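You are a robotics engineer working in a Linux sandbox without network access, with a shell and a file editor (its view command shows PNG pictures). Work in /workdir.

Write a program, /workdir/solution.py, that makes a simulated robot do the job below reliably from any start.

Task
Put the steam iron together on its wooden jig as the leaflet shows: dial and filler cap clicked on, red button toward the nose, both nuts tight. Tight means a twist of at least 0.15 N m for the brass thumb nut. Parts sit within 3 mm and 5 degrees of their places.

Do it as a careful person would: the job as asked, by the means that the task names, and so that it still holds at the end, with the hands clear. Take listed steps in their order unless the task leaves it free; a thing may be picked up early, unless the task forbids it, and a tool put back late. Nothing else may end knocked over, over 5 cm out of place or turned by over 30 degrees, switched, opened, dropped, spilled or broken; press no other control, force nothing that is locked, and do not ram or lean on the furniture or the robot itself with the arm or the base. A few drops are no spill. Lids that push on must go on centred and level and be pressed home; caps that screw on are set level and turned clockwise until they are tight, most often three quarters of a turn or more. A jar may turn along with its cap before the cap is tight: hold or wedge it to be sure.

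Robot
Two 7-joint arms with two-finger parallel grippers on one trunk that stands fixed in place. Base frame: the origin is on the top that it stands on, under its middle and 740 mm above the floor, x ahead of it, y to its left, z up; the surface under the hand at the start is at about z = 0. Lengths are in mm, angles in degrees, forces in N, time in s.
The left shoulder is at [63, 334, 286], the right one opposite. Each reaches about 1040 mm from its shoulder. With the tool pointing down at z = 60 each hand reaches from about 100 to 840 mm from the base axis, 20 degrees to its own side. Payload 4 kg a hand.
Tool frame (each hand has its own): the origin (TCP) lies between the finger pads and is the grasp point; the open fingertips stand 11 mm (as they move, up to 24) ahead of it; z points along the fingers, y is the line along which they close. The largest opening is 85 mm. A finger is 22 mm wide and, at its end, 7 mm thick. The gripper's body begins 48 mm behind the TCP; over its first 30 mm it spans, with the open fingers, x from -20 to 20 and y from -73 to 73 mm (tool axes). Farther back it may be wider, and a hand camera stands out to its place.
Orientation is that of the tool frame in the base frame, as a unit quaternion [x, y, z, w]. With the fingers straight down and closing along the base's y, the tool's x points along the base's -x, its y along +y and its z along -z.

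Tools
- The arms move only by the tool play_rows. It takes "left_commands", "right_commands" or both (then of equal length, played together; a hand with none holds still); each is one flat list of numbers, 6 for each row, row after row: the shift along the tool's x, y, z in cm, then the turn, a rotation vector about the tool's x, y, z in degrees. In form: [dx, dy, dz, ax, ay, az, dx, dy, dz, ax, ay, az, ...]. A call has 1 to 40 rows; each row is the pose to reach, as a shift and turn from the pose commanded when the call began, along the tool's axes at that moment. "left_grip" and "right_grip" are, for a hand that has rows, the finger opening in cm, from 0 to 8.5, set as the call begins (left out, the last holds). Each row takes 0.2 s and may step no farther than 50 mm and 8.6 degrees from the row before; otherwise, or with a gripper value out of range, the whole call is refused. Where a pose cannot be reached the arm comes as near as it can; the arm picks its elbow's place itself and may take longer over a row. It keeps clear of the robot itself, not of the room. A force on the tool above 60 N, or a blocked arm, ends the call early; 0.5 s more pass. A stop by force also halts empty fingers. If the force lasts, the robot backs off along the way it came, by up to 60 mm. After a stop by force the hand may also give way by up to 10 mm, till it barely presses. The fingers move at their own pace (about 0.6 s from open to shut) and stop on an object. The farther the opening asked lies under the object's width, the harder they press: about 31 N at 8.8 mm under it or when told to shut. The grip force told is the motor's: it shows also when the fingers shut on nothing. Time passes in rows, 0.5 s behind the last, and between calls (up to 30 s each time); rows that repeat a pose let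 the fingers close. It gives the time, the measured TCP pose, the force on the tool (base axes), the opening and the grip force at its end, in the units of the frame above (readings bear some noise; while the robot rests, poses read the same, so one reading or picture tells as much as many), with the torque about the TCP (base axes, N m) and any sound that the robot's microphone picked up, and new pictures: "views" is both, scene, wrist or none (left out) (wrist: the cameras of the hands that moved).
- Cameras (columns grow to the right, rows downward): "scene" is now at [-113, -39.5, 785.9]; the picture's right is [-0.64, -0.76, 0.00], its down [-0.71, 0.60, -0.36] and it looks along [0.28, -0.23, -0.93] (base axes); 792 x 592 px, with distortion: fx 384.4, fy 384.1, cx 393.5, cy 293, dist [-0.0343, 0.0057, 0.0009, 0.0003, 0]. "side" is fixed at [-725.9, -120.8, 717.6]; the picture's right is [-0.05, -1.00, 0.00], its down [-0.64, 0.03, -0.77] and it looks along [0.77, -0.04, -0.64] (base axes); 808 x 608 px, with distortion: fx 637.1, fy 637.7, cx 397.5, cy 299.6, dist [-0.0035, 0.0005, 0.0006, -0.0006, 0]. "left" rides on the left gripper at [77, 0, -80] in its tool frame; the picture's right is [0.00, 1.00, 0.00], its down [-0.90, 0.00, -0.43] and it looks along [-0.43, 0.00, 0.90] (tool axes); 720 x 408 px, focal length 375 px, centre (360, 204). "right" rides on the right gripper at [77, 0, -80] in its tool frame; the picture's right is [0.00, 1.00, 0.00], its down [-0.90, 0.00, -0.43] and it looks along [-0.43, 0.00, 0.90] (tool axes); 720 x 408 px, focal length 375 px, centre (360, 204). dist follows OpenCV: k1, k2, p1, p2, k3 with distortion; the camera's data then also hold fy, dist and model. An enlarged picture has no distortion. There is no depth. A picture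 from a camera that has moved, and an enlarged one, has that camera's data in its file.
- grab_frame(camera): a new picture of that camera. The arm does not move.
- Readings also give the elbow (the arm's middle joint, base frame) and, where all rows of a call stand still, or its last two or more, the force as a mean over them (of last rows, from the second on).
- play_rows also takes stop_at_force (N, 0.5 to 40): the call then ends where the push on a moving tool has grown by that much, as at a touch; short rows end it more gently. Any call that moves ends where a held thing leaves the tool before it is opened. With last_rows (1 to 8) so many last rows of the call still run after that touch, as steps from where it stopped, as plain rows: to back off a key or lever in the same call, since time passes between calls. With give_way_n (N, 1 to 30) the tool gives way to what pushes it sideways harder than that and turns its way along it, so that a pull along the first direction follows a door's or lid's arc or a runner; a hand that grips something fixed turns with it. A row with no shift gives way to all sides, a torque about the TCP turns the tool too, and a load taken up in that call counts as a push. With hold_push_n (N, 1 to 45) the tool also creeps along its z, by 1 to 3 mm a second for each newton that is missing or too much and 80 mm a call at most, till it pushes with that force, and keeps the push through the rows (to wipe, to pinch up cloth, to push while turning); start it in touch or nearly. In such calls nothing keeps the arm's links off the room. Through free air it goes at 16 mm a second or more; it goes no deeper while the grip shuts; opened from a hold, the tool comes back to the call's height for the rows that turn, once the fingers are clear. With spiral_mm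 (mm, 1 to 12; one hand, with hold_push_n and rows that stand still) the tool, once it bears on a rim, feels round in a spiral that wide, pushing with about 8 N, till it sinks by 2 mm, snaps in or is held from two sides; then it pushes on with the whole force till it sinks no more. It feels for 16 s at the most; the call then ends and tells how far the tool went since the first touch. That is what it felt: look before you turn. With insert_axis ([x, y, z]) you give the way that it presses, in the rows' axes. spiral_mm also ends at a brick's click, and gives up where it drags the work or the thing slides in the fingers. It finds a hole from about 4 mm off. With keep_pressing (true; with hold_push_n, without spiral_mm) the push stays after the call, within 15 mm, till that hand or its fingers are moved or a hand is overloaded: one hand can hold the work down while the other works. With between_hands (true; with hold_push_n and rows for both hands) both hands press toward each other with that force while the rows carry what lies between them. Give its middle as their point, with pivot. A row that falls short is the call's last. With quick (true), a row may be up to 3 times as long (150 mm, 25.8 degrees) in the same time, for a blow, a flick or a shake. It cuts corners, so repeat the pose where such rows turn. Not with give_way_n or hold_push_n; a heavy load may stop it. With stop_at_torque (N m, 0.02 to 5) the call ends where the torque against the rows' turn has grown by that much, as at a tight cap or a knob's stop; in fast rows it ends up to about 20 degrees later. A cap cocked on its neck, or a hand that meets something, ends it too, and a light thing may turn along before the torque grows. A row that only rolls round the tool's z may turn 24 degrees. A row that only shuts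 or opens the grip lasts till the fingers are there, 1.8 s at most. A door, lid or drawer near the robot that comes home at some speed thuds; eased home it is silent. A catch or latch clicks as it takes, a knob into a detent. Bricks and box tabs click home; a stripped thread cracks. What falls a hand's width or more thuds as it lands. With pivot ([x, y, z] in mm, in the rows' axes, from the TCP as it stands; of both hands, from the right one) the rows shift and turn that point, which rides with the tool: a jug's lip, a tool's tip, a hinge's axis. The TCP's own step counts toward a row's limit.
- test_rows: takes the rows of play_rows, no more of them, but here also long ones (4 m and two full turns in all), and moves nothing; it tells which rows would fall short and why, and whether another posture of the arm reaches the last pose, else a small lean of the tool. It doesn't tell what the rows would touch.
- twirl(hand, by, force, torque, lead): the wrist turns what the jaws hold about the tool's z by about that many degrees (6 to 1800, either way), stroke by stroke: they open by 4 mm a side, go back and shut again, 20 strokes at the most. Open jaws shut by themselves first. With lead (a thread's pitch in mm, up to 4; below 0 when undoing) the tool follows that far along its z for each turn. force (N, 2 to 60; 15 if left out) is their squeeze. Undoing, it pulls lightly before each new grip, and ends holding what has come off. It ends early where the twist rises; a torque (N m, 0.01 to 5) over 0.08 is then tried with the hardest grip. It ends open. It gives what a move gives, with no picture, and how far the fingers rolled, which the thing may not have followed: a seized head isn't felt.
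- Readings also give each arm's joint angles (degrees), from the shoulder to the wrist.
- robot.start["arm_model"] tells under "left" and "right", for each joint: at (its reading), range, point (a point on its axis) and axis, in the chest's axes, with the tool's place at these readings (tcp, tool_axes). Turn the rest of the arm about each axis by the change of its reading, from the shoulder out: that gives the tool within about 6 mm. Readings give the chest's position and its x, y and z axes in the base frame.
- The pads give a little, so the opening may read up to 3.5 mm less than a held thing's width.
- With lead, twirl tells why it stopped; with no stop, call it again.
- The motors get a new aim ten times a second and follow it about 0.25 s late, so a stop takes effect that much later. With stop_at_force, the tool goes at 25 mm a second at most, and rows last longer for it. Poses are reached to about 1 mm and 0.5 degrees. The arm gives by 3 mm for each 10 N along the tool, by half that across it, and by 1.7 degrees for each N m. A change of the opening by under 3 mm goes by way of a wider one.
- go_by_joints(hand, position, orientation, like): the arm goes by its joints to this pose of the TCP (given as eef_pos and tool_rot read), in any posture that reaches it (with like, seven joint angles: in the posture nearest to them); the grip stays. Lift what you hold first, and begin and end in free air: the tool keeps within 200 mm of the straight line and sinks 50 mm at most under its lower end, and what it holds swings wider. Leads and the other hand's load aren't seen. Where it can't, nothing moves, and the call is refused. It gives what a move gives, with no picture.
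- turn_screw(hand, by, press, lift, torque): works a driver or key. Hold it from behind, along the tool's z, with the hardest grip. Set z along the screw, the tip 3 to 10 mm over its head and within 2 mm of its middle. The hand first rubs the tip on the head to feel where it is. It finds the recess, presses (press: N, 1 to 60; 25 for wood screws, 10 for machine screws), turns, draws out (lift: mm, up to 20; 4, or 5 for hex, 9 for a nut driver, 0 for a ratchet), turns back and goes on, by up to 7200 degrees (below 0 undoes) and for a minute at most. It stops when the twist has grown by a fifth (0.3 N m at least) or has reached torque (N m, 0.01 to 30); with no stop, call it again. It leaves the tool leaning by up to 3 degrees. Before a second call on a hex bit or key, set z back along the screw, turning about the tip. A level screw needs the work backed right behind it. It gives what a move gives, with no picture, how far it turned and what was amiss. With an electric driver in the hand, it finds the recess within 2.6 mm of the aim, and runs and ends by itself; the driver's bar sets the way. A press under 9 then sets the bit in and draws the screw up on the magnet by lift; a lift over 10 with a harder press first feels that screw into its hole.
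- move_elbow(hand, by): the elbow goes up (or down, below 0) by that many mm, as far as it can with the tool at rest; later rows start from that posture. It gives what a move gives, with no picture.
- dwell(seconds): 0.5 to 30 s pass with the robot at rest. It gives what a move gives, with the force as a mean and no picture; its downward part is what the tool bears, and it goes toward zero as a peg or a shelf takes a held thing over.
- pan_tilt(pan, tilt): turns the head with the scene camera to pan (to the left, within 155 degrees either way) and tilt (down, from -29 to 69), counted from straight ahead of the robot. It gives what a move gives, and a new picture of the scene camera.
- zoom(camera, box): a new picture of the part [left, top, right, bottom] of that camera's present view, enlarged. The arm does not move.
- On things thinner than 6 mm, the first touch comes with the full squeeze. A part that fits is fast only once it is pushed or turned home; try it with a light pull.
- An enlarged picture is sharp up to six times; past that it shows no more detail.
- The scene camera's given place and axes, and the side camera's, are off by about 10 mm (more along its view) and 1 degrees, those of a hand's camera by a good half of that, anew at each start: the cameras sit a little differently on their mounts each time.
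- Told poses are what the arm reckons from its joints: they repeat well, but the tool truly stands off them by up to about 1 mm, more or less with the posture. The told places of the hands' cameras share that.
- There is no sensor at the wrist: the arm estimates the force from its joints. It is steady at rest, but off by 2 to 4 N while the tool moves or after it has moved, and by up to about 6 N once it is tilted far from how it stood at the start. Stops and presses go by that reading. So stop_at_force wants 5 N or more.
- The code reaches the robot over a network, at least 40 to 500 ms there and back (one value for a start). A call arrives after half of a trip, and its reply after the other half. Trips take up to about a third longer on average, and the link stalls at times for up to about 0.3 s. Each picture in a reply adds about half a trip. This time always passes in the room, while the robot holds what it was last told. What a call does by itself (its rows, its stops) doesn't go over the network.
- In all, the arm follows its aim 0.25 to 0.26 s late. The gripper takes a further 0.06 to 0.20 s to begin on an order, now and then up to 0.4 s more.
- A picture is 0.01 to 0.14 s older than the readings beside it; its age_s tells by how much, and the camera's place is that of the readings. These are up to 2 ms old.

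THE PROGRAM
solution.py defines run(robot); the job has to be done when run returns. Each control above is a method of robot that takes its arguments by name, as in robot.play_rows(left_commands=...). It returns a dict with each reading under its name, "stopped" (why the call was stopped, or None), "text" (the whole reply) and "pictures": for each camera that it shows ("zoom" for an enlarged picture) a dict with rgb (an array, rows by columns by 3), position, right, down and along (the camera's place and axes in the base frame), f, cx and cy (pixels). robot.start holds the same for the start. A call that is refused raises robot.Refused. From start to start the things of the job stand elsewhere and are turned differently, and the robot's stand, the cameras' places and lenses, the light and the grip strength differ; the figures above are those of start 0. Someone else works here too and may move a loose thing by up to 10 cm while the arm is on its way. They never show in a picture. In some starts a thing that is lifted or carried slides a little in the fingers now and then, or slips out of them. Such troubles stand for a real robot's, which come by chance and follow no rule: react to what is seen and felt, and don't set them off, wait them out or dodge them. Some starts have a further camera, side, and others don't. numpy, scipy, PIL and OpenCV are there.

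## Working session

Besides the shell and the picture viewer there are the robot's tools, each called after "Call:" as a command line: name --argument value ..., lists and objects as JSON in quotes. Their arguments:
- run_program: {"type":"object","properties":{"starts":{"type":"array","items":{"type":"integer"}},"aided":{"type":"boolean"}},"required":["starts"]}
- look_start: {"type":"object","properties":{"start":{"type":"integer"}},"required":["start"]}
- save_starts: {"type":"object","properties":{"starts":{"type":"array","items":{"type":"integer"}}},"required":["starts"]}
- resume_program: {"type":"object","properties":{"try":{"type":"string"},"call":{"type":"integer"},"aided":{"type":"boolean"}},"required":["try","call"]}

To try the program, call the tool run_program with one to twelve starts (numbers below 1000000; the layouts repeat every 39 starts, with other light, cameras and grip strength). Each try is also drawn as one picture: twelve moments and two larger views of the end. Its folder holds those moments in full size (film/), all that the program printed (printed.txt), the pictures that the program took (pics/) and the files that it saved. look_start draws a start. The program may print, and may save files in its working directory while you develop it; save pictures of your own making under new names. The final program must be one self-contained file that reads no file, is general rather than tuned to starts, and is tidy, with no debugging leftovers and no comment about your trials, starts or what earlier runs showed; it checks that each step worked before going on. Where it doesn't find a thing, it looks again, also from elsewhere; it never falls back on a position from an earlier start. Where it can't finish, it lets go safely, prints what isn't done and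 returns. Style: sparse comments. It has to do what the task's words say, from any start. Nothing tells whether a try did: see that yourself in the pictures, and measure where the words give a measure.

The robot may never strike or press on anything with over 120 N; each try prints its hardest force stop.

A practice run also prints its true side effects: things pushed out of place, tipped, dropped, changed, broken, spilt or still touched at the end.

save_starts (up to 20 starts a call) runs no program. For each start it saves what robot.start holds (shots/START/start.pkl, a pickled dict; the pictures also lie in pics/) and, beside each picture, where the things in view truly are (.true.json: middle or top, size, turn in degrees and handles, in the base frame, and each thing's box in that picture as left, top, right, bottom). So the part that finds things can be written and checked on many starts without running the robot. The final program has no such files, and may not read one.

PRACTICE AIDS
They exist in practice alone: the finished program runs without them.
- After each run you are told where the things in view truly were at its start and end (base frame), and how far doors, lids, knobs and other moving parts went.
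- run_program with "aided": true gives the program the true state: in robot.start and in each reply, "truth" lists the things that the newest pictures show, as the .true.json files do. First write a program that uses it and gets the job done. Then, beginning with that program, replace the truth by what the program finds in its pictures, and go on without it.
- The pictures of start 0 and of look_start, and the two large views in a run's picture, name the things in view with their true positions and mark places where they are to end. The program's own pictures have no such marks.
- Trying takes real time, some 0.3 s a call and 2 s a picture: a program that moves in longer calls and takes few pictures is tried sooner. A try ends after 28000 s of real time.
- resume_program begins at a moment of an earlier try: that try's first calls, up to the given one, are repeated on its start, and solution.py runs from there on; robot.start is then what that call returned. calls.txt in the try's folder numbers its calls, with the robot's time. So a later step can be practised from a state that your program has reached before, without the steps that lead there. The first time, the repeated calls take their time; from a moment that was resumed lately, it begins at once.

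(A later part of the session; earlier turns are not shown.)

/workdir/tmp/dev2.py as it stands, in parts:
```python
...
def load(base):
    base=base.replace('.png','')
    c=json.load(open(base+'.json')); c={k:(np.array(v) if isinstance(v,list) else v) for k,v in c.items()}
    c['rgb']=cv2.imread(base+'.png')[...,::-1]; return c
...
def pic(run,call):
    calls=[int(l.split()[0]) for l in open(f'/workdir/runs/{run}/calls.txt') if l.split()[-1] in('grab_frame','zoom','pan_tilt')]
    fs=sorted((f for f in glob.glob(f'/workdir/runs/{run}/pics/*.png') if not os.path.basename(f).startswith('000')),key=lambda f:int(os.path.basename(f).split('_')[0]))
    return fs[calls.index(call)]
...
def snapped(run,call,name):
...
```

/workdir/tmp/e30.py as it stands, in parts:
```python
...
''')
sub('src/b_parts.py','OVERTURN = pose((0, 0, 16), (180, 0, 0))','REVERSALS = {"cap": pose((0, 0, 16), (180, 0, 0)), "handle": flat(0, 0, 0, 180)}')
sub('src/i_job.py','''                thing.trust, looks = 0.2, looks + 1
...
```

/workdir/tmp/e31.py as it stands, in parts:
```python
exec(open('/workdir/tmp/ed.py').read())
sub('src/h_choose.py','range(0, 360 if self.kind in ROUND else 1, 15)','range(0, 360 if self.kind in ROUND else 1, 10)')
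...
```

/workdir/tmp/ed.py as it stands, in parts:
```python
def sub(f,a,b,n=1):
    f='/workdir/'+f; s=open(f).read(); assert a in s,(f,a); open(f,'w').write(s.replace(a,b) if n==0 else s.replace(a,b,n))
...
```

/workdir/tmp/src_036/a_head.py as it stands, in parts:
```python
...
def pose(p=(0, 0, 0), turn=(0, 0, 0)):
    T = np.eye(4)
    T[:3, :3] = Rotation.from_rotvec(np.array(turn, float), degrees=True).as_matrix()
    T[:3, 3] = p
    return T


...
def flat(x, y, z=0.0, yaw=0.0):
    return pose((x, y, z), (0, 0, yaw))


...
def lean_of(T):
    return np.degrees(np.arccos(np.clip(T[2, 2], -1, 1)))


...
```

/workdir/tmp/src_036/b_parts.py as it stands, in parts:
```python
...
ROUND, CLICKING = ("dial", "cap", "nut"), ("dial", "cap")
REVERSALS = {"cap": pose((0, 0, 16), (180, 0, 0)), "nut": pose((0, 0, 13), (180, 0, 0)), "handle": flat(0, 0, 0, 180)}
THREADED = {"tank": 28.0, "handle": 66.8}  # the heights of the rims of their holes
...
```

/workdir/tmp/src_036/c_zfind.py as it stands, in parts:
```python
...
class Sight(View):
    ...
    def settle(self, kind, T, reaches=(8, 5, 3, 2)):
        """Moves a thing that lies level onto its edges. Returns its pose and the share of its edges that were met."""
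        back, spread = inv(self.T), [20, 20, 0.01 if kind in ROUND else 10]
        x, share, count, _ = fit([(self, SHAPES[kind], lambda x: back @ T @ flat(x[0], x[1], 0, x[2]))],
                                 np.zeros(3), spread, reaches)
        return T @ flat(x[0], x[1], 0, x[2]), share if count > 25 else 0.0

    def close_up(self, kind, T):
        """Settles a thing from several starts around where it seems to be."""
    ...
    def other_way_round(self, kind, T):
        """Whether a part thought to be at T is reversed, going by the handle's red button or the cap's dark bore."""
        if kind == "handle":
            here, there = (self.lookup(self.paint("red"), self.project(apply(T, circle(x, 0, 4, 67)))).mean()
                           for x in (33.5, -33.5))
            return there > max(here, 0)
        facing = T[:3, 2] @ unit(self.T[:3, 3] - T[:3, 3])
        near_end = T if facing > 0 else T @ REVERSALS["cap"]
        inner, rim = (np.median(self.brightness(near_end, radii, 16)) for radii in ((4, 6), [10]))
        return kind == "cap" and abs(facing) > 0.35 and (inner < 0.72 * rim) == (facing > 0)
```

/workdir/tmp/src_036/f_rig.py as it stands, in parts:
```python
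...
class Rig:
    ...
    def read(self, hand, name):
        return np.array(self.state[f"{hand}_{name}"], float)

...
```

Call:
run_program --starts '[121,122,123,124,125,126,127,128,129,130,131,132]' --aided true

```text
start 121: the program ran to its end; ended at 1115 s after 442 calls; force stops 0; side effects: none; picture: runs/036_start121/film.png
truly, at the start (base frame, mm): sole plate middle [201.0, 232.0, 67.0], turned -97.0 degrees; cream heat shield middle [203.0, -460.0, 9.0], turned -87.0 degrees; green water tank middle [437.0, 276.0, 19.0], turned 70.0 degrees; grey handle middle [402.0, -372.0, 33.0], turned 42.0 degrees; black heat dial middle [433.0, -202.0, 8.0], turned -21.0 degrees; yellow filler cap middle [473.0, -25.0, 8.0], turned 65.0 degrees; brass thumb nut middle [108.0, -4.0, 7.0], turned 163.0 degrees; brass thumb nut middle [376.0, 56.0, 7.0], turned 61.0 degrees; leaflet middle [610.0, -108.0, 133.0], turned -92.0 degrees
truly, at the end (base frame, mm): sole plate middle [260.0, -111.0, 79.0], turned -90.0 degrees; cream heat shield middle [260.0, -111.0, 27.0], turned -91.0 degrees; green water tank middle [261.0, -111.0, 54.0], turned -90.0 degrees; grey handle middle [261.0, -82.0, 97.0], turned -90.0 degrees; black heat dial middle [261.0, -84.0, 72.0], turned -53.0 degrees; yellow filler cap middle [260.0, -184.0, 72.0], turned 33.0 degrees; brass thumb nut middle [260.0, -146.0, 136.0], turned 101.0 degrees; brass thumb nut middle [261.0, -21.0, 136.0], turned 0.0 degrees
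The iron is put together. 1023s

start 122: the program ran to its end; ended at 1112 s after 438 calls; force stops 0; side effects: none; picture: runs/036_start122/film.png
truly, at the start (base frame, mm): sole plate middle [252.0, -217.0, 67.0], turned -47.0 degrees; cream heat shield middle [912.0, -159.0, 9.0], turned -84.0 degrees; green water tank middle [199.0, 118.0, 19.0], turned 162.0 degrees; grey handle middle [745.0, 100.0, 33.0], turned -31.0 degrees; black heat dial middle [382.0, 28.0, 8.0], turned -166.0 degrees; yellow filler cap middle [357.0, 97.0, 8.0], turned -102.0 degrees; brass thumb nut middle [540.0, -161.0, 7.0], turned -1.0 degrees; brass thumb nut middle [500.0, 160.0, 7.0], turned -77.0 degrees; leaflet middle [632.0, 305.0, 133.0], turned -5.0 degrees
truly, at the end (base frame, mm): sole plate middle [610.0, -40.0, 79.0], turned -1.0 degrees; cream heat shield middle [610.0, -40.0, 27.0], turned -1.0 degrees; green water tank middle [610.0, -40.0, 54.0], turned -1.0 degrees; grey handle middle [581.0, -40.0, 97.0], turned -1.0 degrees; black heat dial middle [583.0, -40.0, 72.0], turned -167.0 degrees; yellow filler cap middle [683.0, -42.0, 72.0], turned 77.0 degrees; brass thumb nut middle [520.0, -39.0, 136.0], turned -15.0 degrees; brass thumb nut middle [645.0, -41.0, 136.0], turned 160.0 degrees
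The iron is put together. 1049s

start 123: the program ran to its end; ended at 1113 s after 450 calls; force stops 0; side effects: none; picture: runs/036_start123/film.png
truly, at the start (base frame, mm): sole plate middle [282.0, 107.0, 67.0], turned -89.0 degrees; cream heat shield middle [368.0, -579.0, 9.0], turned -168.0 degrees; green water tank middle [572.0, 62.0, 19.0], turned -24.0 degrees; grey handle middle [379.0, -430.0, 33.0], turned -167.0 degrees; black heat dial middle [169.0, -256.0, 8.0], turned 31.0 degrees; yellow filler cap middle [187.0, -382.0, 8.0], turned -145.0 degrees; brass thumb nut middle [480.0, -197.0, 7.0], turned -24.0 degrees; brass thumb nut middle [137.0, -164.0, 7.0], turned -169.0 degrees; leaflet middle [659.0, -247.0, 133.0], turned -89.0 degrees
truly, at the end (base frame, mm): sole plate middle [310.0, -210.0, 79.0], turned -90.0 degrees; cream heat shield middle [310.0, -210.0, 27.0], turned -90.0 degrees; green water tank middle [310.0, -208.0, 54.0], turned -90.0 degrees; grey handle middle [311.0, -180.0, 97.0], turned -90.0 degrees; black heat dial middle [310.0, -181.0, 72.0], turned 31.0 degrees; yellow filler cap middle [309.0, -281.0, 72.0], turned 25.0 degrees; brass thumb nut middle [311.0, -120.0, 136.0], turned -61.0 degrees; brass thumb nut middle [310.0, -245.0, 136.0], turned 125.0 degrees
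Setback: the right arm was stopped: stopped (right hand): the held thing left the tool; the commanded pose is  The iron is put together. 1099s

start 124: the program ran to its end; ended at 1142 s after 446 calls; force stops 0; side effects: none; picture: runs/036_start124/film.png
truly, at the start (base frame, mm): sole plate middle [170.0, 59.0, 67.0], turned -77.0 degrees; cream heat shield middle [184.0, -596.0, 9.0], turned -84.0 degrees; green water tank middle [322.0, 47.0, 19.0], turned -92.0 degrees; grey handle middle [389.0, -552.0, 33.0], turned 35.0 degrees; black heat dial middle [401.0, -115.0, 8.0], turned -107.0 degrees; yellow filler cap middle [470.0, 49.0, 8.0], turned 69.0 degrees; brass thumb nut middle [402.0, -38.0, 7.0], turned -151.0 degrees; brass thumb nut middle [420.0, -204.0, 7.0], turned -161.0 degrees; leaflet middle [599.0, -256.0, 133.0], turned -89.0 degrees
truly, at the end (base frame, mm): sole plate middle [260.0, -260.0, 79.0], turned -90.0 degrees; cream heat shield middle [260.0, -261.0, 27.0], turned -90.0 degrees; green water tank middle [259.0, -259.0, 54.0], turned -91.0 degrees; grey handle middle [260.0, -232.0, 97.0], turned -91.0 degrees; black heat dial middle [260.0, -232.0, 72.0], turned -136.0 degrees; yellow filler cap middle [259.0, -332.0, 72.0], turned 29.0 degrees; brass thumb nut middle [260.0, -170.0, 136.0], turned 87.0 degrees; brass thumb nut middle [259.0, -295.0, 136.0], turned 109.0 degrees
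Setback: the right arm was stopped: stopped (right hand): the held thing left the tool; the commanded pose is  The iron is put together. 1067s

start 125: the program ran to its end; ended at 1178 s after 412 calls; force stops 0; side effects: none; picture: runs/036_start125/film.png
truly, at the start (base frame, mm): sole plate middle [231.0, 454.0, 67.0], turned 106.0 degrees; cream heat shield middle [452.0, -334.0, 9.0], turned -23.0 degrees; green water tank middle [495.0, 455.0, 19.0], turned 84.0 degrees; grey handle middle [129.0, -127.0, 33.0], turned -107.0 degrees; black heat dial middle [193.0, 177.0, 8.0], turned -67.0 degrees; yellow filler cap middle [465.0, 118.0, 8.0], turned -30.0 degrees; brass thumb nut middle [480.0, -87.0, 7.0], turned 52.0 degrees; brass thumb nut middle [477.0, -29.0, 7.0], turned -93.0 degrees; leaflet middle [644.0, 15.0, 133.0], turned -84.0 degrees
truly, at the end (base frame, mm): sole plate middle [310.0, 39.0, 79.0], turned -91.0 degrees; cream heat shield middle [310.0, 40.0, 27.0], turned -91.0 degrees; green water tank middle [309.0, 40.0, 54.0], turned -91.0 degrees; grey handle middle [311.0, 68.0, 97.0], turned -91.0 degrees; black heat dial middle [310.0, 67.0, 72.0], turned -98.0 degrees; yellow filler cap middle [309.0, -33.0, 72.0], turned -41.0 degrees; brass thumb nut middle [310.0, 4.0, 136.0], turned -14.0 degrees; brass thumb nut middle [311.0, 129.0, 136.0], turned 162.0 degrees
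The iron is put together. 1064s

start 126: the program ran to its end; ended at 1074 s after 419 calls; force stops 0; side effects: none; picture: runs/036_start126/film.png
truly, at the start (base frame, mm): sole plate middle [206.0, 290.0, 67.0], turned 105.0 degrees; cream heat shield middle [395.0, -547.0, 9.0], turned -16.0 degrees; green water tank middle [387.0, 250.0, 19.0], turned 80.0 degrees; grey handle middle [448.0, -404.0, 33.0], turned -170.0 degrees; black heat dial middle [479.0, -51.0, 8.0], turned -128.0 degrees; yellow filler cap middle [467.0, -203.0, 8.0], turned -89.0 degrees; brass thumb nut middle [175.0, -193.0, 7.0], turned 97.0 degrees; brass thumb nut middle [312.0, 91.0, 7.0], turned -88.0 degrees; leaflet middle [660.0, -114.0, 133.0], turned -92.0 degrees
truly, at the end (base frame, mm): sole plate middle [310.0, -160.0, 79.0], turned -90.0 degrees; cream heat shield middle [310.0, -160.0, 27.0], turned -90.0 degrees; green water tank middle [310.0, -160.0, 54.0], turned -90.0 degrees; grey handle middle [309.0, -131.0, 97.0], turned -90.0 degrees; black heat dial middle [310.0, -133.0, 72.0], turned -96.0 degrees; yellow filler cap middle [310.0, -233.0, 72.0], turned -69.0 degrees; brass thumb nut middle [310.0, -195.0, 136.0], turned 26.0 degrees; brass thumb nut middle [310.0, -70.0, 136.0], turned -125.0 degrees
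The iron is put together. 1031s

start 127: the program ran to its end; ended at 1471 s after 575 calls; force stops 0; side effects: none; picture: runs/036_start127/film.png
truly, at the start (base frame, mm): sole plate middle [178.0, 612.0, 67.0], turned 167.0 degrees; cream heat shield middle [262.0, -150.0, 9.0], turned -129.0 degrees; green water tank middle [542.0, 526.0, 19.0], turned -173.0 degrees; grey handle middle [322.0, 46.0, 33.0], turned 16.0 degrees; black heat dial middle [440.0, 272.0, 8.0], turned -38.0 degrees; yellow filler cap middle [445.0, 46.0, 8.0], turned 42.0 degrees; brass thumb nut middle [390.0, 463.0, 7.0], turned 33.0 degrees; brass thumb nut middle [155.0, 130.0, 7.0], turned 47.0 degrees; leaflet middle [624.0, 192.0, 133.0], turned -91.0 degrees
truly, at the end (base frame, mm): sole plate middle [310.0, 240.0, 79.0], turned -91.0 degrees; cream heat shield middle [310.0, 240.0, 27.0], turned -90.0 degrees; green water tank middle [310.0, 242.0, 54.0], turned -91.0 degrees; grey handle middle [310.0, 269.0, 97.0], turned -91.0 degrees; black heat dial middle [311.0, 269.0, 72.0], turned -28.0 degrees; yellow filler cap middle [309.0, 169.0, 72.0], turned -98.0 degrees; brass thumb nut middle [311.0, 330.0, 136.0], turned -64.0 degrees; brass thumb nut middle [309.0, 205.0, 136.0], turned -17.0 degrees
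Setback: the plate has left the fingers. Setback: the left arm was stopped: stopped in row 8 (left hand): the held thing left the tool; the commanded p Setback: the cap has slid off the pads. Setback: the left arm was stopped: stopped in row 8 (left hand): the held thing left the tool; the commanded p The iron is put together. 1339s

start 128: the program ran to its end; ended at 1395 s after 561 calls; force stops 0; side effects: none; picture: runs/036_start128/film.png
truly, at the start (base frame, mm): sole plate middle [204.0, -107.0, 67.0], turned 159.0 degrees; cream heat shield middle [919.0, -221.0, 9.0], turned 11.0 degrees; green water tank middle [420.0, 124.0, 19.0], turned 159.0 degrees; grey handle middle [880.0, 120.0, 33.0], turned -55.0 degrees; black heat dial middle [748.0, 94.0, 8.0], turned -114.0 degrees; yellow filler cap middle [674.0, 71.0, 8.0], turned 42.0 degrees; brass thumb nut middle [533.0, -172.0, 7.0], turned -79.0 degrees; brass thumb nut middle [576.0, 150.0, 7.0], turned -24.0 degrees; leaflet middle [584.0, 321.0, 133.0], turned 0.0 degrees
truly, at the end (base frame, mm): sole plate middle [610.0, -41.0, 79.0], turned 0.0 degrees; cream heat shield middle [610.0, -41.0, 27.0], turned 0.0 degrees; green water tank middle [610.0, -42.0, 54.0], turned 0.0 degrees; grey handle middle [582.0, -41.0, 97.0], turned 0.0 degrees; black heat dial middle [583.0, -42.0, 72.0], turned -105.0 degrees; yellow filler cap middle [683.0, -42.0, 72.0], turned 121.0 degrees; brass thumb nut middle [645.0, -41.0, 136.0], turned -170.0 degrees; brass thumb nut middle [520.0, -41.0, 136.0], turned -123.0 degrees
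Setback: the left arm was stopped: stopped in row 9 (left hand): the held thing left the tool; the commanded p The iron is put together. 1370s

start 129: the program ran to its end; ended at 1124 s after 431 calls; force stops 0; side effects: none; picture: runs/036_start129/film.png
truly, at the start (base frame, mm): sole plate middle [207.0, -86.0, 67.0], turned 7.0 degrees; cream heat shield middle [744.0, -217.0, 9.0], turned 23.0 degrees; green water tank middle [205.0, 70.0, 19.0], turned 165.0 degrees; grey handle middle [864.0, 102.0, 33.0], turned 4.0 degrees; black heat dial middle [515.0, 101.0, 8.0], turned -132.0 degrees; yellow filler cap middle [587.0, 82.0, 8.0], turned -23.0 degrees; brass thumb nut middle [643.0, 113.0, 7.0], turned -28.0 degrees; brass thumb nut middle [744.0, 114.0, 7.0], turned -119.0 degrees; leaflet middle [599.0, 277.0, 133.0], turned -3.0 degrees
truly, at the end (base frame, mm): sole plate middle [511.0, -40.0, 79.0], turned -1.0 degrees; cream heat shield middle [512.0, -40.0, 27.0], turned -1.0 degrees; green water tank middle [511.0, -41.0, 54.0], turned -1.0 degrees; grey handle middle [482.0, -40.0, 97.0], turned -1.0 degrees; black heat dial middle [484.0, -41.0, 72.0], turned -132.0 degrees; yellow filler cap middle [584.0, -41.0, 72.0], turned -24.0 degrees; brass thumb nut middle [421.0, -39.0, 136.0], turned -123.0 degrees; brass thumb nut middle [546.0, -40.0, 136.0], turned 152.0 degrees
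The iron is put together. 1088s

start 130: the program ran to its end; ended at 1216 s after 453 calls; force stops 0; side effects: none; picture: runs/036_start130/film.png
truly, at the start (base frame, mm): sole plate middle [182.0, 118.0, 67.0], turned -82.0 degrees; cream heat shield middle [195.0, -551.0, 9.0], turned 139.0 degrees; green water tank middle [349.0, 86.0, 19.0], turned -117.0 degrees; grey handle middle [374.0, -610.0, 33.0], turned -98.0 degrees; black heat dial middle [534.0, 35.0, 8.0], turned -7.0 degrees; yellow filler cap middle [333.0, -60.0, 8.0], turned -75.0 degrees; brass thumb nut middle [445.0, -175.0, 7.0], turned -85.0 degrees; brass thumb nut middle [473.0, -508.0, 7.0], turned 174.0 degrees; leaflet middle [660.0, -257.0, 133.0], turned -89.0 degrees
truly, at the end (base frame, mm): sole plate middle [310.0, -260.0, 79.0], turned -89.0 degrees; cream heat shield middle [310.0, -261.0, 27.0], turned -89.0 degrees; green water tank middle [310.0, -259.0, 54.0], turned -90.0 degrees; grey handle middle [310.0, -232.0, 97.0], turned -89.0 degrees; black heat dial middle [310.0, -232.0, 72.0], turned -26.0 degrees; yellow filler cap middle [310.0, -332.0, 72.0], turned -77.0 degrees; brass thumb nut middle [309.0, -170.0, 136.0], turned -109.0 degrees; brass thumb nut middle [311.0, -295.0, 136.0], turned 163.0 degrees
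Setback: the left arm was stopped: stopped (left hand): the held thing left the tool; the commanded pose is no The iron is put together. 1132s

start 131: the program ran to its end; ended at 1141 s after 445 calls; force stops 0; side effects: none; picture: runs/036_start131/film.png
truly, at the start (base frame, mm): sole plate middle [264.0, 85.0, 67.0], turned -92.0 degrees; cream heat shield middle [213.0, -523.0, 9.0], turned -29.0 degrees; green water tank middle [406.0, 40.0, 19.0], turned -94.0 degrees; grey handle middle [441.0, -547.0, 33.0], turned 100.0 degrees; black heat dial middle [447.0, -350.0, 8.0], turned -89.0 degrees; yellow filler cap middle [533.0, -403.0, 8.0], turned 103.0 degrees; brass thumb nut middle [169.0, -237.0, 7.0], turned 108.0 degrees; brass thumb nut middle [487.0, -30.0, 7.0], turned -86.0 degrees; leaflet middle [638.0, -141.0, 133.0], turned -91.0 degrees
truly, at the end (base frame, mm): sole plate middle [310.0, -260.0, 79.0], turned -91.0 degrees; cream heat shield middle [310.0, -260.0, 27.0], turned -91.0 degrees; green water tank middle [310.0, -259.0, 54.0], turned -91.0 degrees; grey handle middle [311.0, -231.0, 97.0], turned -91.0 degrees; black heat dial middle [311.0, -232.0, 72.0], turned -40.0 degrees; yellow filler cap middle [309.0, -332.0, 72.0], turned 143.0 degrees; brass thumb nut middle [310.0, -295.0, 136.0], turned -8.0 degrees; brass thumb nut middle [311.0, -170.0, 136.0], turned -104.0 degrees
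The iron is put together. 1071s

start 132: the program ran to its end; ended at 1583 s after 615 calls; force stops 0; side effects: none; picture: runs/036_start132/film.png
truly, at the start (base frame, mm): sole plate middle [297.0, -162.0, 67.0], turned -169.0 degrees; cream heat shield middle [854.0, -194.0, 9.0], turned 58.0 degrees; green water tank middle [202.0, 149.0, 19.0], turned 178.0 degrees; grey handle middle [896.0, 65.0, 33.0], turned -135.0 degrees; black heat dial middle [334.0, 20.0, 8.0], turned -2.0 degrees; yellow filler cap middle [755.0, 140.0, 8.0], turned 154.0 degrees; brass thumb nut middle [553.0, 114.0, 7.0], turned -168.0 degrees; brass thumb nut middle [636.0, 99.0, 7.0], turned 45.0 degrees; leaflet middle [567.0, 314.0, 133.0], turned 3.0 degrees
truly, at the end (base frame, mm): sole plate middle [610.0, -40.0, 79.0], turned 0.0 degrees; cream heat shield middle [610.0, -40.0, 27.0], turned 0.0 degrees; green water tank middle [610.0, -39.0, 54.0], turned 0.0 degrees; grey handle middle [581.0, -40.0, 97.0], turned 0.0 degrees; black heat dial middle [583.0, -39.0, 72.0], turned -63.0 degrees; yellow filler cap middle [683.0, -39.0, 72.0], turned -125.0 degrees; brass thumb nut middle [520.0, -40.0, 136.0], turned 116.0 degrees; brass thumb nut middle [645.0, -40.0, 136.0], turned -33.0 degrees
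Setback: the right arm was stopped: stopped (right hand): the held thing left the tool; the commanded pose is  Setback: the shield does not go onto its seat. Setback: the right arm was stopped: stopped in row 8 (right hand): the held thing left the tool; the commanded Setback: the right arm was stopped: stopped in row 1 (right hand): the held thing left the tool; the commanded The iron is put together. 1389s
```

```bash
cd /workdir; a=$(grep -n "KEEP shield" runs/036_start132/log.txt | cut -d: -f1); b=$(grep -n "does not go onto" runs/036_start132/log.txt | cut -d: -f1); sed -n "${a},$((b+3))p" runs/036_start132/log.txt | grep -v "inspect\|studs\|note\|line up" | awk '/TRUE/{ if (p ~ /held/) t=$0; next} {p=$0} /held shield/{next} /stage/{print substr($0,1,90) substr(t,6,50); next} {print substr($0,1,130)}' | head -40
```

```text
[89] KEEP shield
[89] plan shield lay right 15.8 [ -0.  58.   1.  45. -23.  66.  66.] None
[93]   traced (array([ 853.66, -193.17]), 58)
[93] plan shield lay right 15.0 [ -0.  58.   1.  45. -23.  66.  66.] None
[96]   close look [ 0.07 -0.13] 1.0
[104] lay down [ 661.37 -274.68] 0
[105]  > go_by_joints {'hand': 'right'} t 213.5 [ 709.1 -256.2  153.6] F [-1.5  2.1 -0.4] w 0.0 17.5 | stopped: the held thing lef
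Setback: the right arm was stopped: stopped (right hand): the held thing left the tool; the commanded pose is now the measured one
[119] plan shield seat right 1.0 [ 7. 63.  0. 28. -0. 89. 28.] None
[124]   traced (array([ 786.88, -264.81]), 34)
[124] plan shield seat right 0.4 [ 7. 63.  0. 28. -0. 89. 28.] None
[127]   close look [  2.02 -13.95] 0.12
[129]   traced (array([ 777.88, -341.72]), -145)
[129] plan shield seat right 1.4 [ 1. 63.  0. 29. -3. 84. 34.] None
[132]   close look [-0.48 -0.17] 0.7
[150] KEEP insert
[159]  > play_rows {'stop_at_force': 7} t 313.6 [577.7 -77.   64.8] F [ 1.  -0.7  0.4] w 34.5 22.6 | row 8: FORCE;  |  / row 8: FO
[160]   stage 10 0.0 [ 0.87  0.26 14.64] [-0.1  -2.02  0.13] [ 1.  -0.7  0.4] TRUE [510.0, -40.0] -180.0 2 [25.0, 53.0] est [61
[164]   stage 12.827375034492668 1.3 [ 0.91  0.52 14.69] [ 0.13 -0.74 -0.23] [1.2 0.1 0.3] TRUE [510.0, -39.0] 180.0 1 [30.0, 53.0] est [611
[168]   stage 12.827375034492668 1.8 [ 0.34  0.53 14.77] [ 0.21 -1.71  0.13] [-0.8  1.4  2 TRUE [510.0, -39.0] -180.0 2 [26.0, 53.0] est [61
[172]   stage 12.827375034492668 2.3 [-0.2   0.58 14.93] [ 0.53 -1.02  0.34] [-0.4  1.7  0 TRUE [509.0, -40.0] -179.0 1 [28.0, 53.0] est [60
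[182] KEEP insert
[188]   stage 10 0.0 [ 1.76  0.37 14.5 ] [ 0.47 -4.68  0.19] [-0.9  0.3  2.2] TRUE [511.0, -40.0] -180.0 5 [14.0, 55.0] est [61
[192]   stage 15.590403381624967 1.3 [-1.15  0.41 16.45] [ 0.18 -0.17  0.16] [1.  0.1 1.4] TRUE [509.0, -40.0] -180.0 0 [35.0, 54.0] est [60
[194]   stage 10 0.0 [ 1.83 -0.33 14.63] [ 0.42 -4.99 -0.17] [1.8 0.6 3.8] TRUE [512.0, -40.0] -180.0 5 [14.0, 54.0] est [61
[198]   stage 16.0542696777923 1.3 [ 1.37  0.05 16.57] [0.01 0.12 0.01] [-0.4  0.4 -1. ] TRUE [514.0, -40.0] -179.0 1 [34.0, 57.0] est [61
[200]   stage 10 0.0 [ 1.81  0.37 15.15] [ 0.36 -5.25  0.13] [ 0.4 -0.9  3.2] TRUE [514.0, -40.0] -179.0 5 [15.0, 54.0] est [61
[204]   stage 16.84757371797005 1.3 [-0.4   0.17 19.56] [ 0.46 -0.93 -0.14] [2.  0.3 4.3] TRUE [513.0, -40.0] -180.0 1 [37.0, 57.0] est [60
[208]   stage 16.84757371797005 1.8 [-1.93 -1.25 18.15] [ 0.08 -0.88 -0.42] [-0.8 -2.8  0. TRUE [511.0, -41.0] -180.0 0 [36.0, 55.0] est [60
Setback: the shield does not go onto its seat.
[213] lay down [ 526.37 -274.68] -31
```

```bash
cd /workdir && grep -n "def trace" -A18 src/c_zfind.py; grep -n "def close_up" -A16 src/c_zfind.py; awk '{ if (match($0,/^\[[0-9]+\]/)) c=substr($0,2,RLENGTH-2)+0; if (c>=124 && c<=141) print }' runs/036_start132/log.txt | cut -c1-190; cat > tmp/t.py <<'EOF'
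exec(open('/workdir/tmp/dev2.py').read())
print(pic('036_start132',124),pic('036_start132',129))
EOF
python tmp/m.py 640 $(python tmp/t.py) runs/036_start132/d127_close.jpg runs/036_start132/d132_close.jpg
```

```text
180:    def trace(self, kind, guesses):
181-        """Seeks a long part by its edges alone, as glare may hide its colours: at each guess, then all along it."""
182-        def worth(result):
183-            return result[1] * min(1.4 * self.in_sight(apply(inv(self.T) @ result[0], flesh(kind))).mean(), 1)
184-
185-        def slid(T):
186-            starts = product((0, -8, 8), range(-96, 97, 12), (0,) if kind == "handle" else (0, 180))
187-            return max((self.settle(kind, T @ flat(0, 0, 0, a) @ flat(x, 0, 0, b)) for a, x, b in starts), key=worth)[0]
188-
189-        results = (self.close_up(kind, T) for T in chain(guesses, map(slid, guesses)))
190-        return next((result[0] for result in results if worth(result) > 0.7), None)
191-
192-    def belies(self, kind, T):
193-        """Whether neither a thing's colours nor, as under glare, its edges are where it was."""
194-        score = self.rate(kind, np.array([[*T[:2, 3], yaw_of(T)]]), T[2, 3])[0][0]
195-        return score < -0.25 and self.settle(kind, T, (6, 4, 3, 2))[1] < 0.75
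196-
197-    def brightness(self, T, radii, z):
198-        points = np.concatenate([circle(0, 0, radius, z) for radius in radii])
170:    def close_up(self, kind, T):
171-        """Settles a thing from several starts around where it seems to be."""
172-        best = (T, 0.0)
173-        for yaw, x, y in product((0,) if kind in ROUND else (0, -5, 5, -10, 10), (0, -5, 5), (0, -5, 5)):
174-            tried = self.settle(kind, T @ flat(x, y, 0, yaw), (5, 4, 3, 2, 1.2))
175-            best = max(best, tried, key=lambda result: result[1])
176-            if best[1] > 0.85:
177-                break
178-        return best
179-
180-    def trace(self, kind, guesses):
181-        """Seeks a long part by its edges alone, as glare may hide its colours: at each guess, then all along it."""
182-        def worth(result):
183-            return result[1] * min(1.4 * self.in_sight(apply(inv(self.T) @ result[0], flesh(kind))).mean(), 1)
184-
185-        def slid(T):
186-            starts = product((0, -8, 8), range(-96, 97, 12), (0,) if kind == "handle" else (0, 180))
[124] note right ca(756,141|0.71) di(335,23|0.83) ha(895,66,-135|0.63) le(571,317,3|0.63) nu(635,101|0.75) nu(551,117|0.72) sh(787,-265,34|0.64) ta(200,151,178|0.68) 
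[124]   traced (array([ 786.88, -264.81]), 34)
[124] plan shield seat right 0.4 [ 7. 63.  0. 28. -0. 89. 28.] None
[127]   close look [  2.02 -13.95] 0.12
      TRUE [858.0, -286.0] 35.0 0 [0.0, 18.0] est [ 796.43 -275.18    0.  ] 28.6 0.0
[129] note right ca(756,141|0.69) di(335,23|0.80) ha(895,66,-135|0.62) le(571,317,3|0.62) nu(635,101|0.73) nu(551,117|0.70) sh(778,-342,-145|0.45) ta(200,151,178|0.66) 
[129]   traced (array([ 777.88, -341.72]), -145)
[129] plan shield seat right 1.4 [ 1. 63.  0. 29. -3. 84. 34.] None
[132]   close look [-0.48 -0.17] 0.7
      TRUE [858.0, -286.0] 35.0 0 [0.0, 18.0] est [ 778.18 -341.3     0.  ] -145.2 0.0
[139]   held shield 0.85 [0.97 0.5  0.19] [0.01 0.02 0.13] tries 0
      TRUE [859.0, -287.0] 35.0 0 [0.0, 18.0] est [ 777.74 -342.26    0.67] -145.1 0.0
```

View /workdir/tmp/m.png

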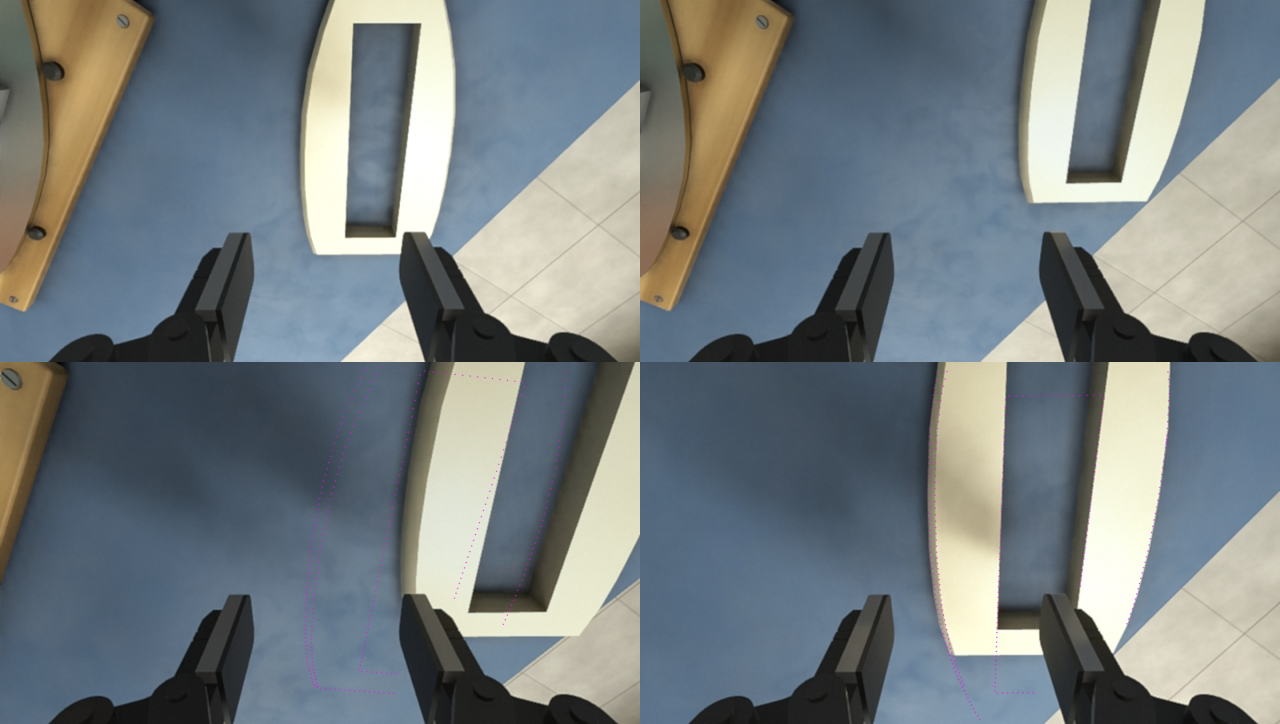

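```bash
cd /workdir && python - <<'EOF'
exec(open('tmp/ed.py').read())
sub('src/b_parts.py','REVERSALS = {"cap": pose((0, 0, 16), (180, 0, 0)), "nut": pose((0, 0, 13), (180, 0, 0)), "handle": flat(0, 0, 0, 180)}',
 '''# The turns after which a part looks much the same.
REVERSALS = {"plate": flat(-98, 0, 0, 180), "shield": flat(-98, 0, 0, 180), "tank": flat(-90, 0, 0, 180),
             "handle": flat(0, 0, 0, 180), "cap": pose((0, 0, 16), (180, 0, 0)), "nut": pose((0, 0, 13), (180, 0, 0))}''')
sub('src/c_zfind.py','''        """Whether a part thought to be at T is reversed, going by the handle's red button or the cap's dark bore."""
''','''        """Whether a part thought to be at T is reversed, going by the red button, the outline or the cap's bore."""
''')
sub('src/c_zfind.py','''            return there > max(here, 0)
''','''            return there > max(here, 0)
        if kind not in ROUND:
            share = self.settle(kind, T, (2, 1.2))[1]
            return share < 0.85 and self.close_up(kind, T @ REVERSALS[kind])[1] > max(share + 0.1, 0.85)
''')
EOF
grep -n "def settle" -A9 src/c_zfind.py
cat > tmp/t.py <<'EOF'
exec(open('/workdir/tmp/dev2.py').read())
import collections
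C=collections.Counter(); 
for f in sorted(glob.glob('/workdir/runs/03[36]_*/d*_close.pkl')+glob.glob('/workdir/runs/029_*/d*_close.pkl')):
    run=f.split('/')[3]; call=int(os.path.basename(f)[1:].split('_')[0])
    kind,T=pickle.load(open(f,'rb'))['items'][0]
    if kind in ROUND or kind=='handle': continue
    s,_=snapped(run,call,'close'); T=s.T@T
    if lean_of(T)>1: continue
    a=s.settle(kind,T,(2,1.2))[1]
    if a<0.6: continue
    r=s.other_way_round(kind,T); Tr,b=s.close_up(kind,T@REVERSALS[kind]); back=s.other_way_round(kind,Tr) if b>0.65 else None
    C[kind,bool(r),'reversed passes' if b>0.65 else '',back]+=1
    if r or a<0.8 or back is not None and not back: print(run,call,kind,round(a,2),'rev',round(b,2),r,back)
print(C)
EOF
timeout 560 python tmp/t.py
```

```text
163:    def settle(self, kind, T, reaches=(8, 5, 3, 2)):
164-        """Moves a thing that lies level onto its edges. Returns its pose and the share of its edges that were met."""
165-        back, spread = inv(self.T), [20, 20, 0.01 if kind in ROUND else 10]
166-        x, share, count, _ = fit([(self, SHAPES[kind], lambda x: back @ T @ flat(x[0], x[1], 0, x[2]))],
167-                                 np.zeros(3), spread, reaches)
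168-        return T @ flat(x[0], x[1], 0, x[2]), share if count > 25 else 0.0
169-
170-    def close_up(self, kind, T):
171-        """Settles a thing from several starts around where it seems to be."""
172-        best = (T, 0.0)
029_start88 146 tank 0.8 rev 0.6 False None
029_start90 123 tank 0.7 rev 0.57 False None
029_start92 127 plate 0.78 rev 0.5 False None
029_start98 131 shield 0.8 rev 0.53 False None
029_start99 93 shield 0.69 rev 0.41 False None
029_start99 128 shield 0.69 rev 0.4 False None
033_start100 118 shield 0.77 rev 0.69 False False
033_start115 100 shield 0.78 rev 0.68 False False
033_start117 155 tank 0.76 rev 0.49 False None
036_start121 105 shield 0.84 rev 0.81 False False
036_start123 110 shield 0.77 rev 0.51 False None
036_start126 133 tank 0.79 rev 0.53 False None
036_start128 63 plate 0.78 rev 0.45 False None
036_start128 123 plate 0.75 rev 0.36 False None
036_start130 104 shield 0.87 rev 0.78 False False
036_start132 132 shield 0.69 rev 1.0 True False
Counter({('plate', False, '', None): 42, ('tank', False, '', None): 41, ('shield', False, '', None): 31, ('shield', False, 'reversed passes', np.True_): 16, ('shield', False, 'reversed passes', np.False_): 4, ('tank', False, 'reversed passes', np.True_): 2, ('shield', True, 'reversed passes', np.False_): 1})
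```

```bash
cd /workdir && python - <<'EOF'
exec(open('tmp/ed.py').read())
sub('src/c_zfind.py','> max(share + 0.1, 0.85)','> share + 0.05')
EOF
timeout 500 python tmp/t.py | tail -3; cp -r src tmp/src_037; tmp/build.sh && python tmp/lint.py; cp solution.py tmp/final_037.py; grep -n "#" solution.py | grep -v "# ------" | cut -c1-150; grep -n "#dbg\|[^.]log(\|truth\|snap(\|open(\|pickle\|traceback\|sys\." solution.py
```

```text
036_start128 123 plate 0.75 rev 0.36 False None
036_start132 132 shield 0.69 rev 1.0 True False
Counter({('plate', False, '', None): 42, ('tank', False, '', None): 41, ('shield', False, '', None): 31, ('shield', False, 'reversed passes', np.True_): 19, ('tank', False, 'reversed passes', np.True_): 2, ('shield', False, 'reversed passes', np.False_): 1, ('shield', True, 'reversed passes', np.False_): 1})
2157 solution.py
26:# A search in a picture or a plan that comes out empty is a setback like any other.
182:# The iron's frame: x toward the nose, z up from the sole's underside. Each part's own frame has its foot at z = 0.
249:# The height and the lean that a seated part may seem to have.
253:# The turns after which a part looks much the same.
256:THREADED = {"tank": 28.0, "handle": 66.8}  # the heights of the rims of their holes
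414:# Ranges of lightness, warmth and greenness: logarithms of colour ratios, counted from the table's blue.
437:# For each kind: points, the paint that shows there, a weight (below 0: must not show). The first group is sought.
905:# The width held, the opening to come with, and how far to draw back from the table and to rise over the seat.
910:# Where the fingertips go in a part's frame: x, y, z, yaw, and what that costs.
917:# How far a rough hold may differ from those: along the part, in yaw, and in roll.
1689:# Heights over the seat: where a part is lined up, and the stages of its way down. Stages marked True pass a tight
1690:# spot: the tips of the studs, the step under their threads, or the top of a post.
1705:    # ---- the part in the hand; held.T is its pose from the hand's camera
1740:        # A wide search can be drawn off by edges in the background, so it has to beat a narrow one.
1755:    # ---- on the table
1762:            # Slight differences between looks must not tip the choice to and fro.
1874:    # ---- on the jig
2048:            # Fingers that slip on a seated nut creep up it, so the last strokes come in short runs.
2064:        # A nut that stops early may only be cocked, so it then has to be seen right down.
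2101:    # ---- the whole
```

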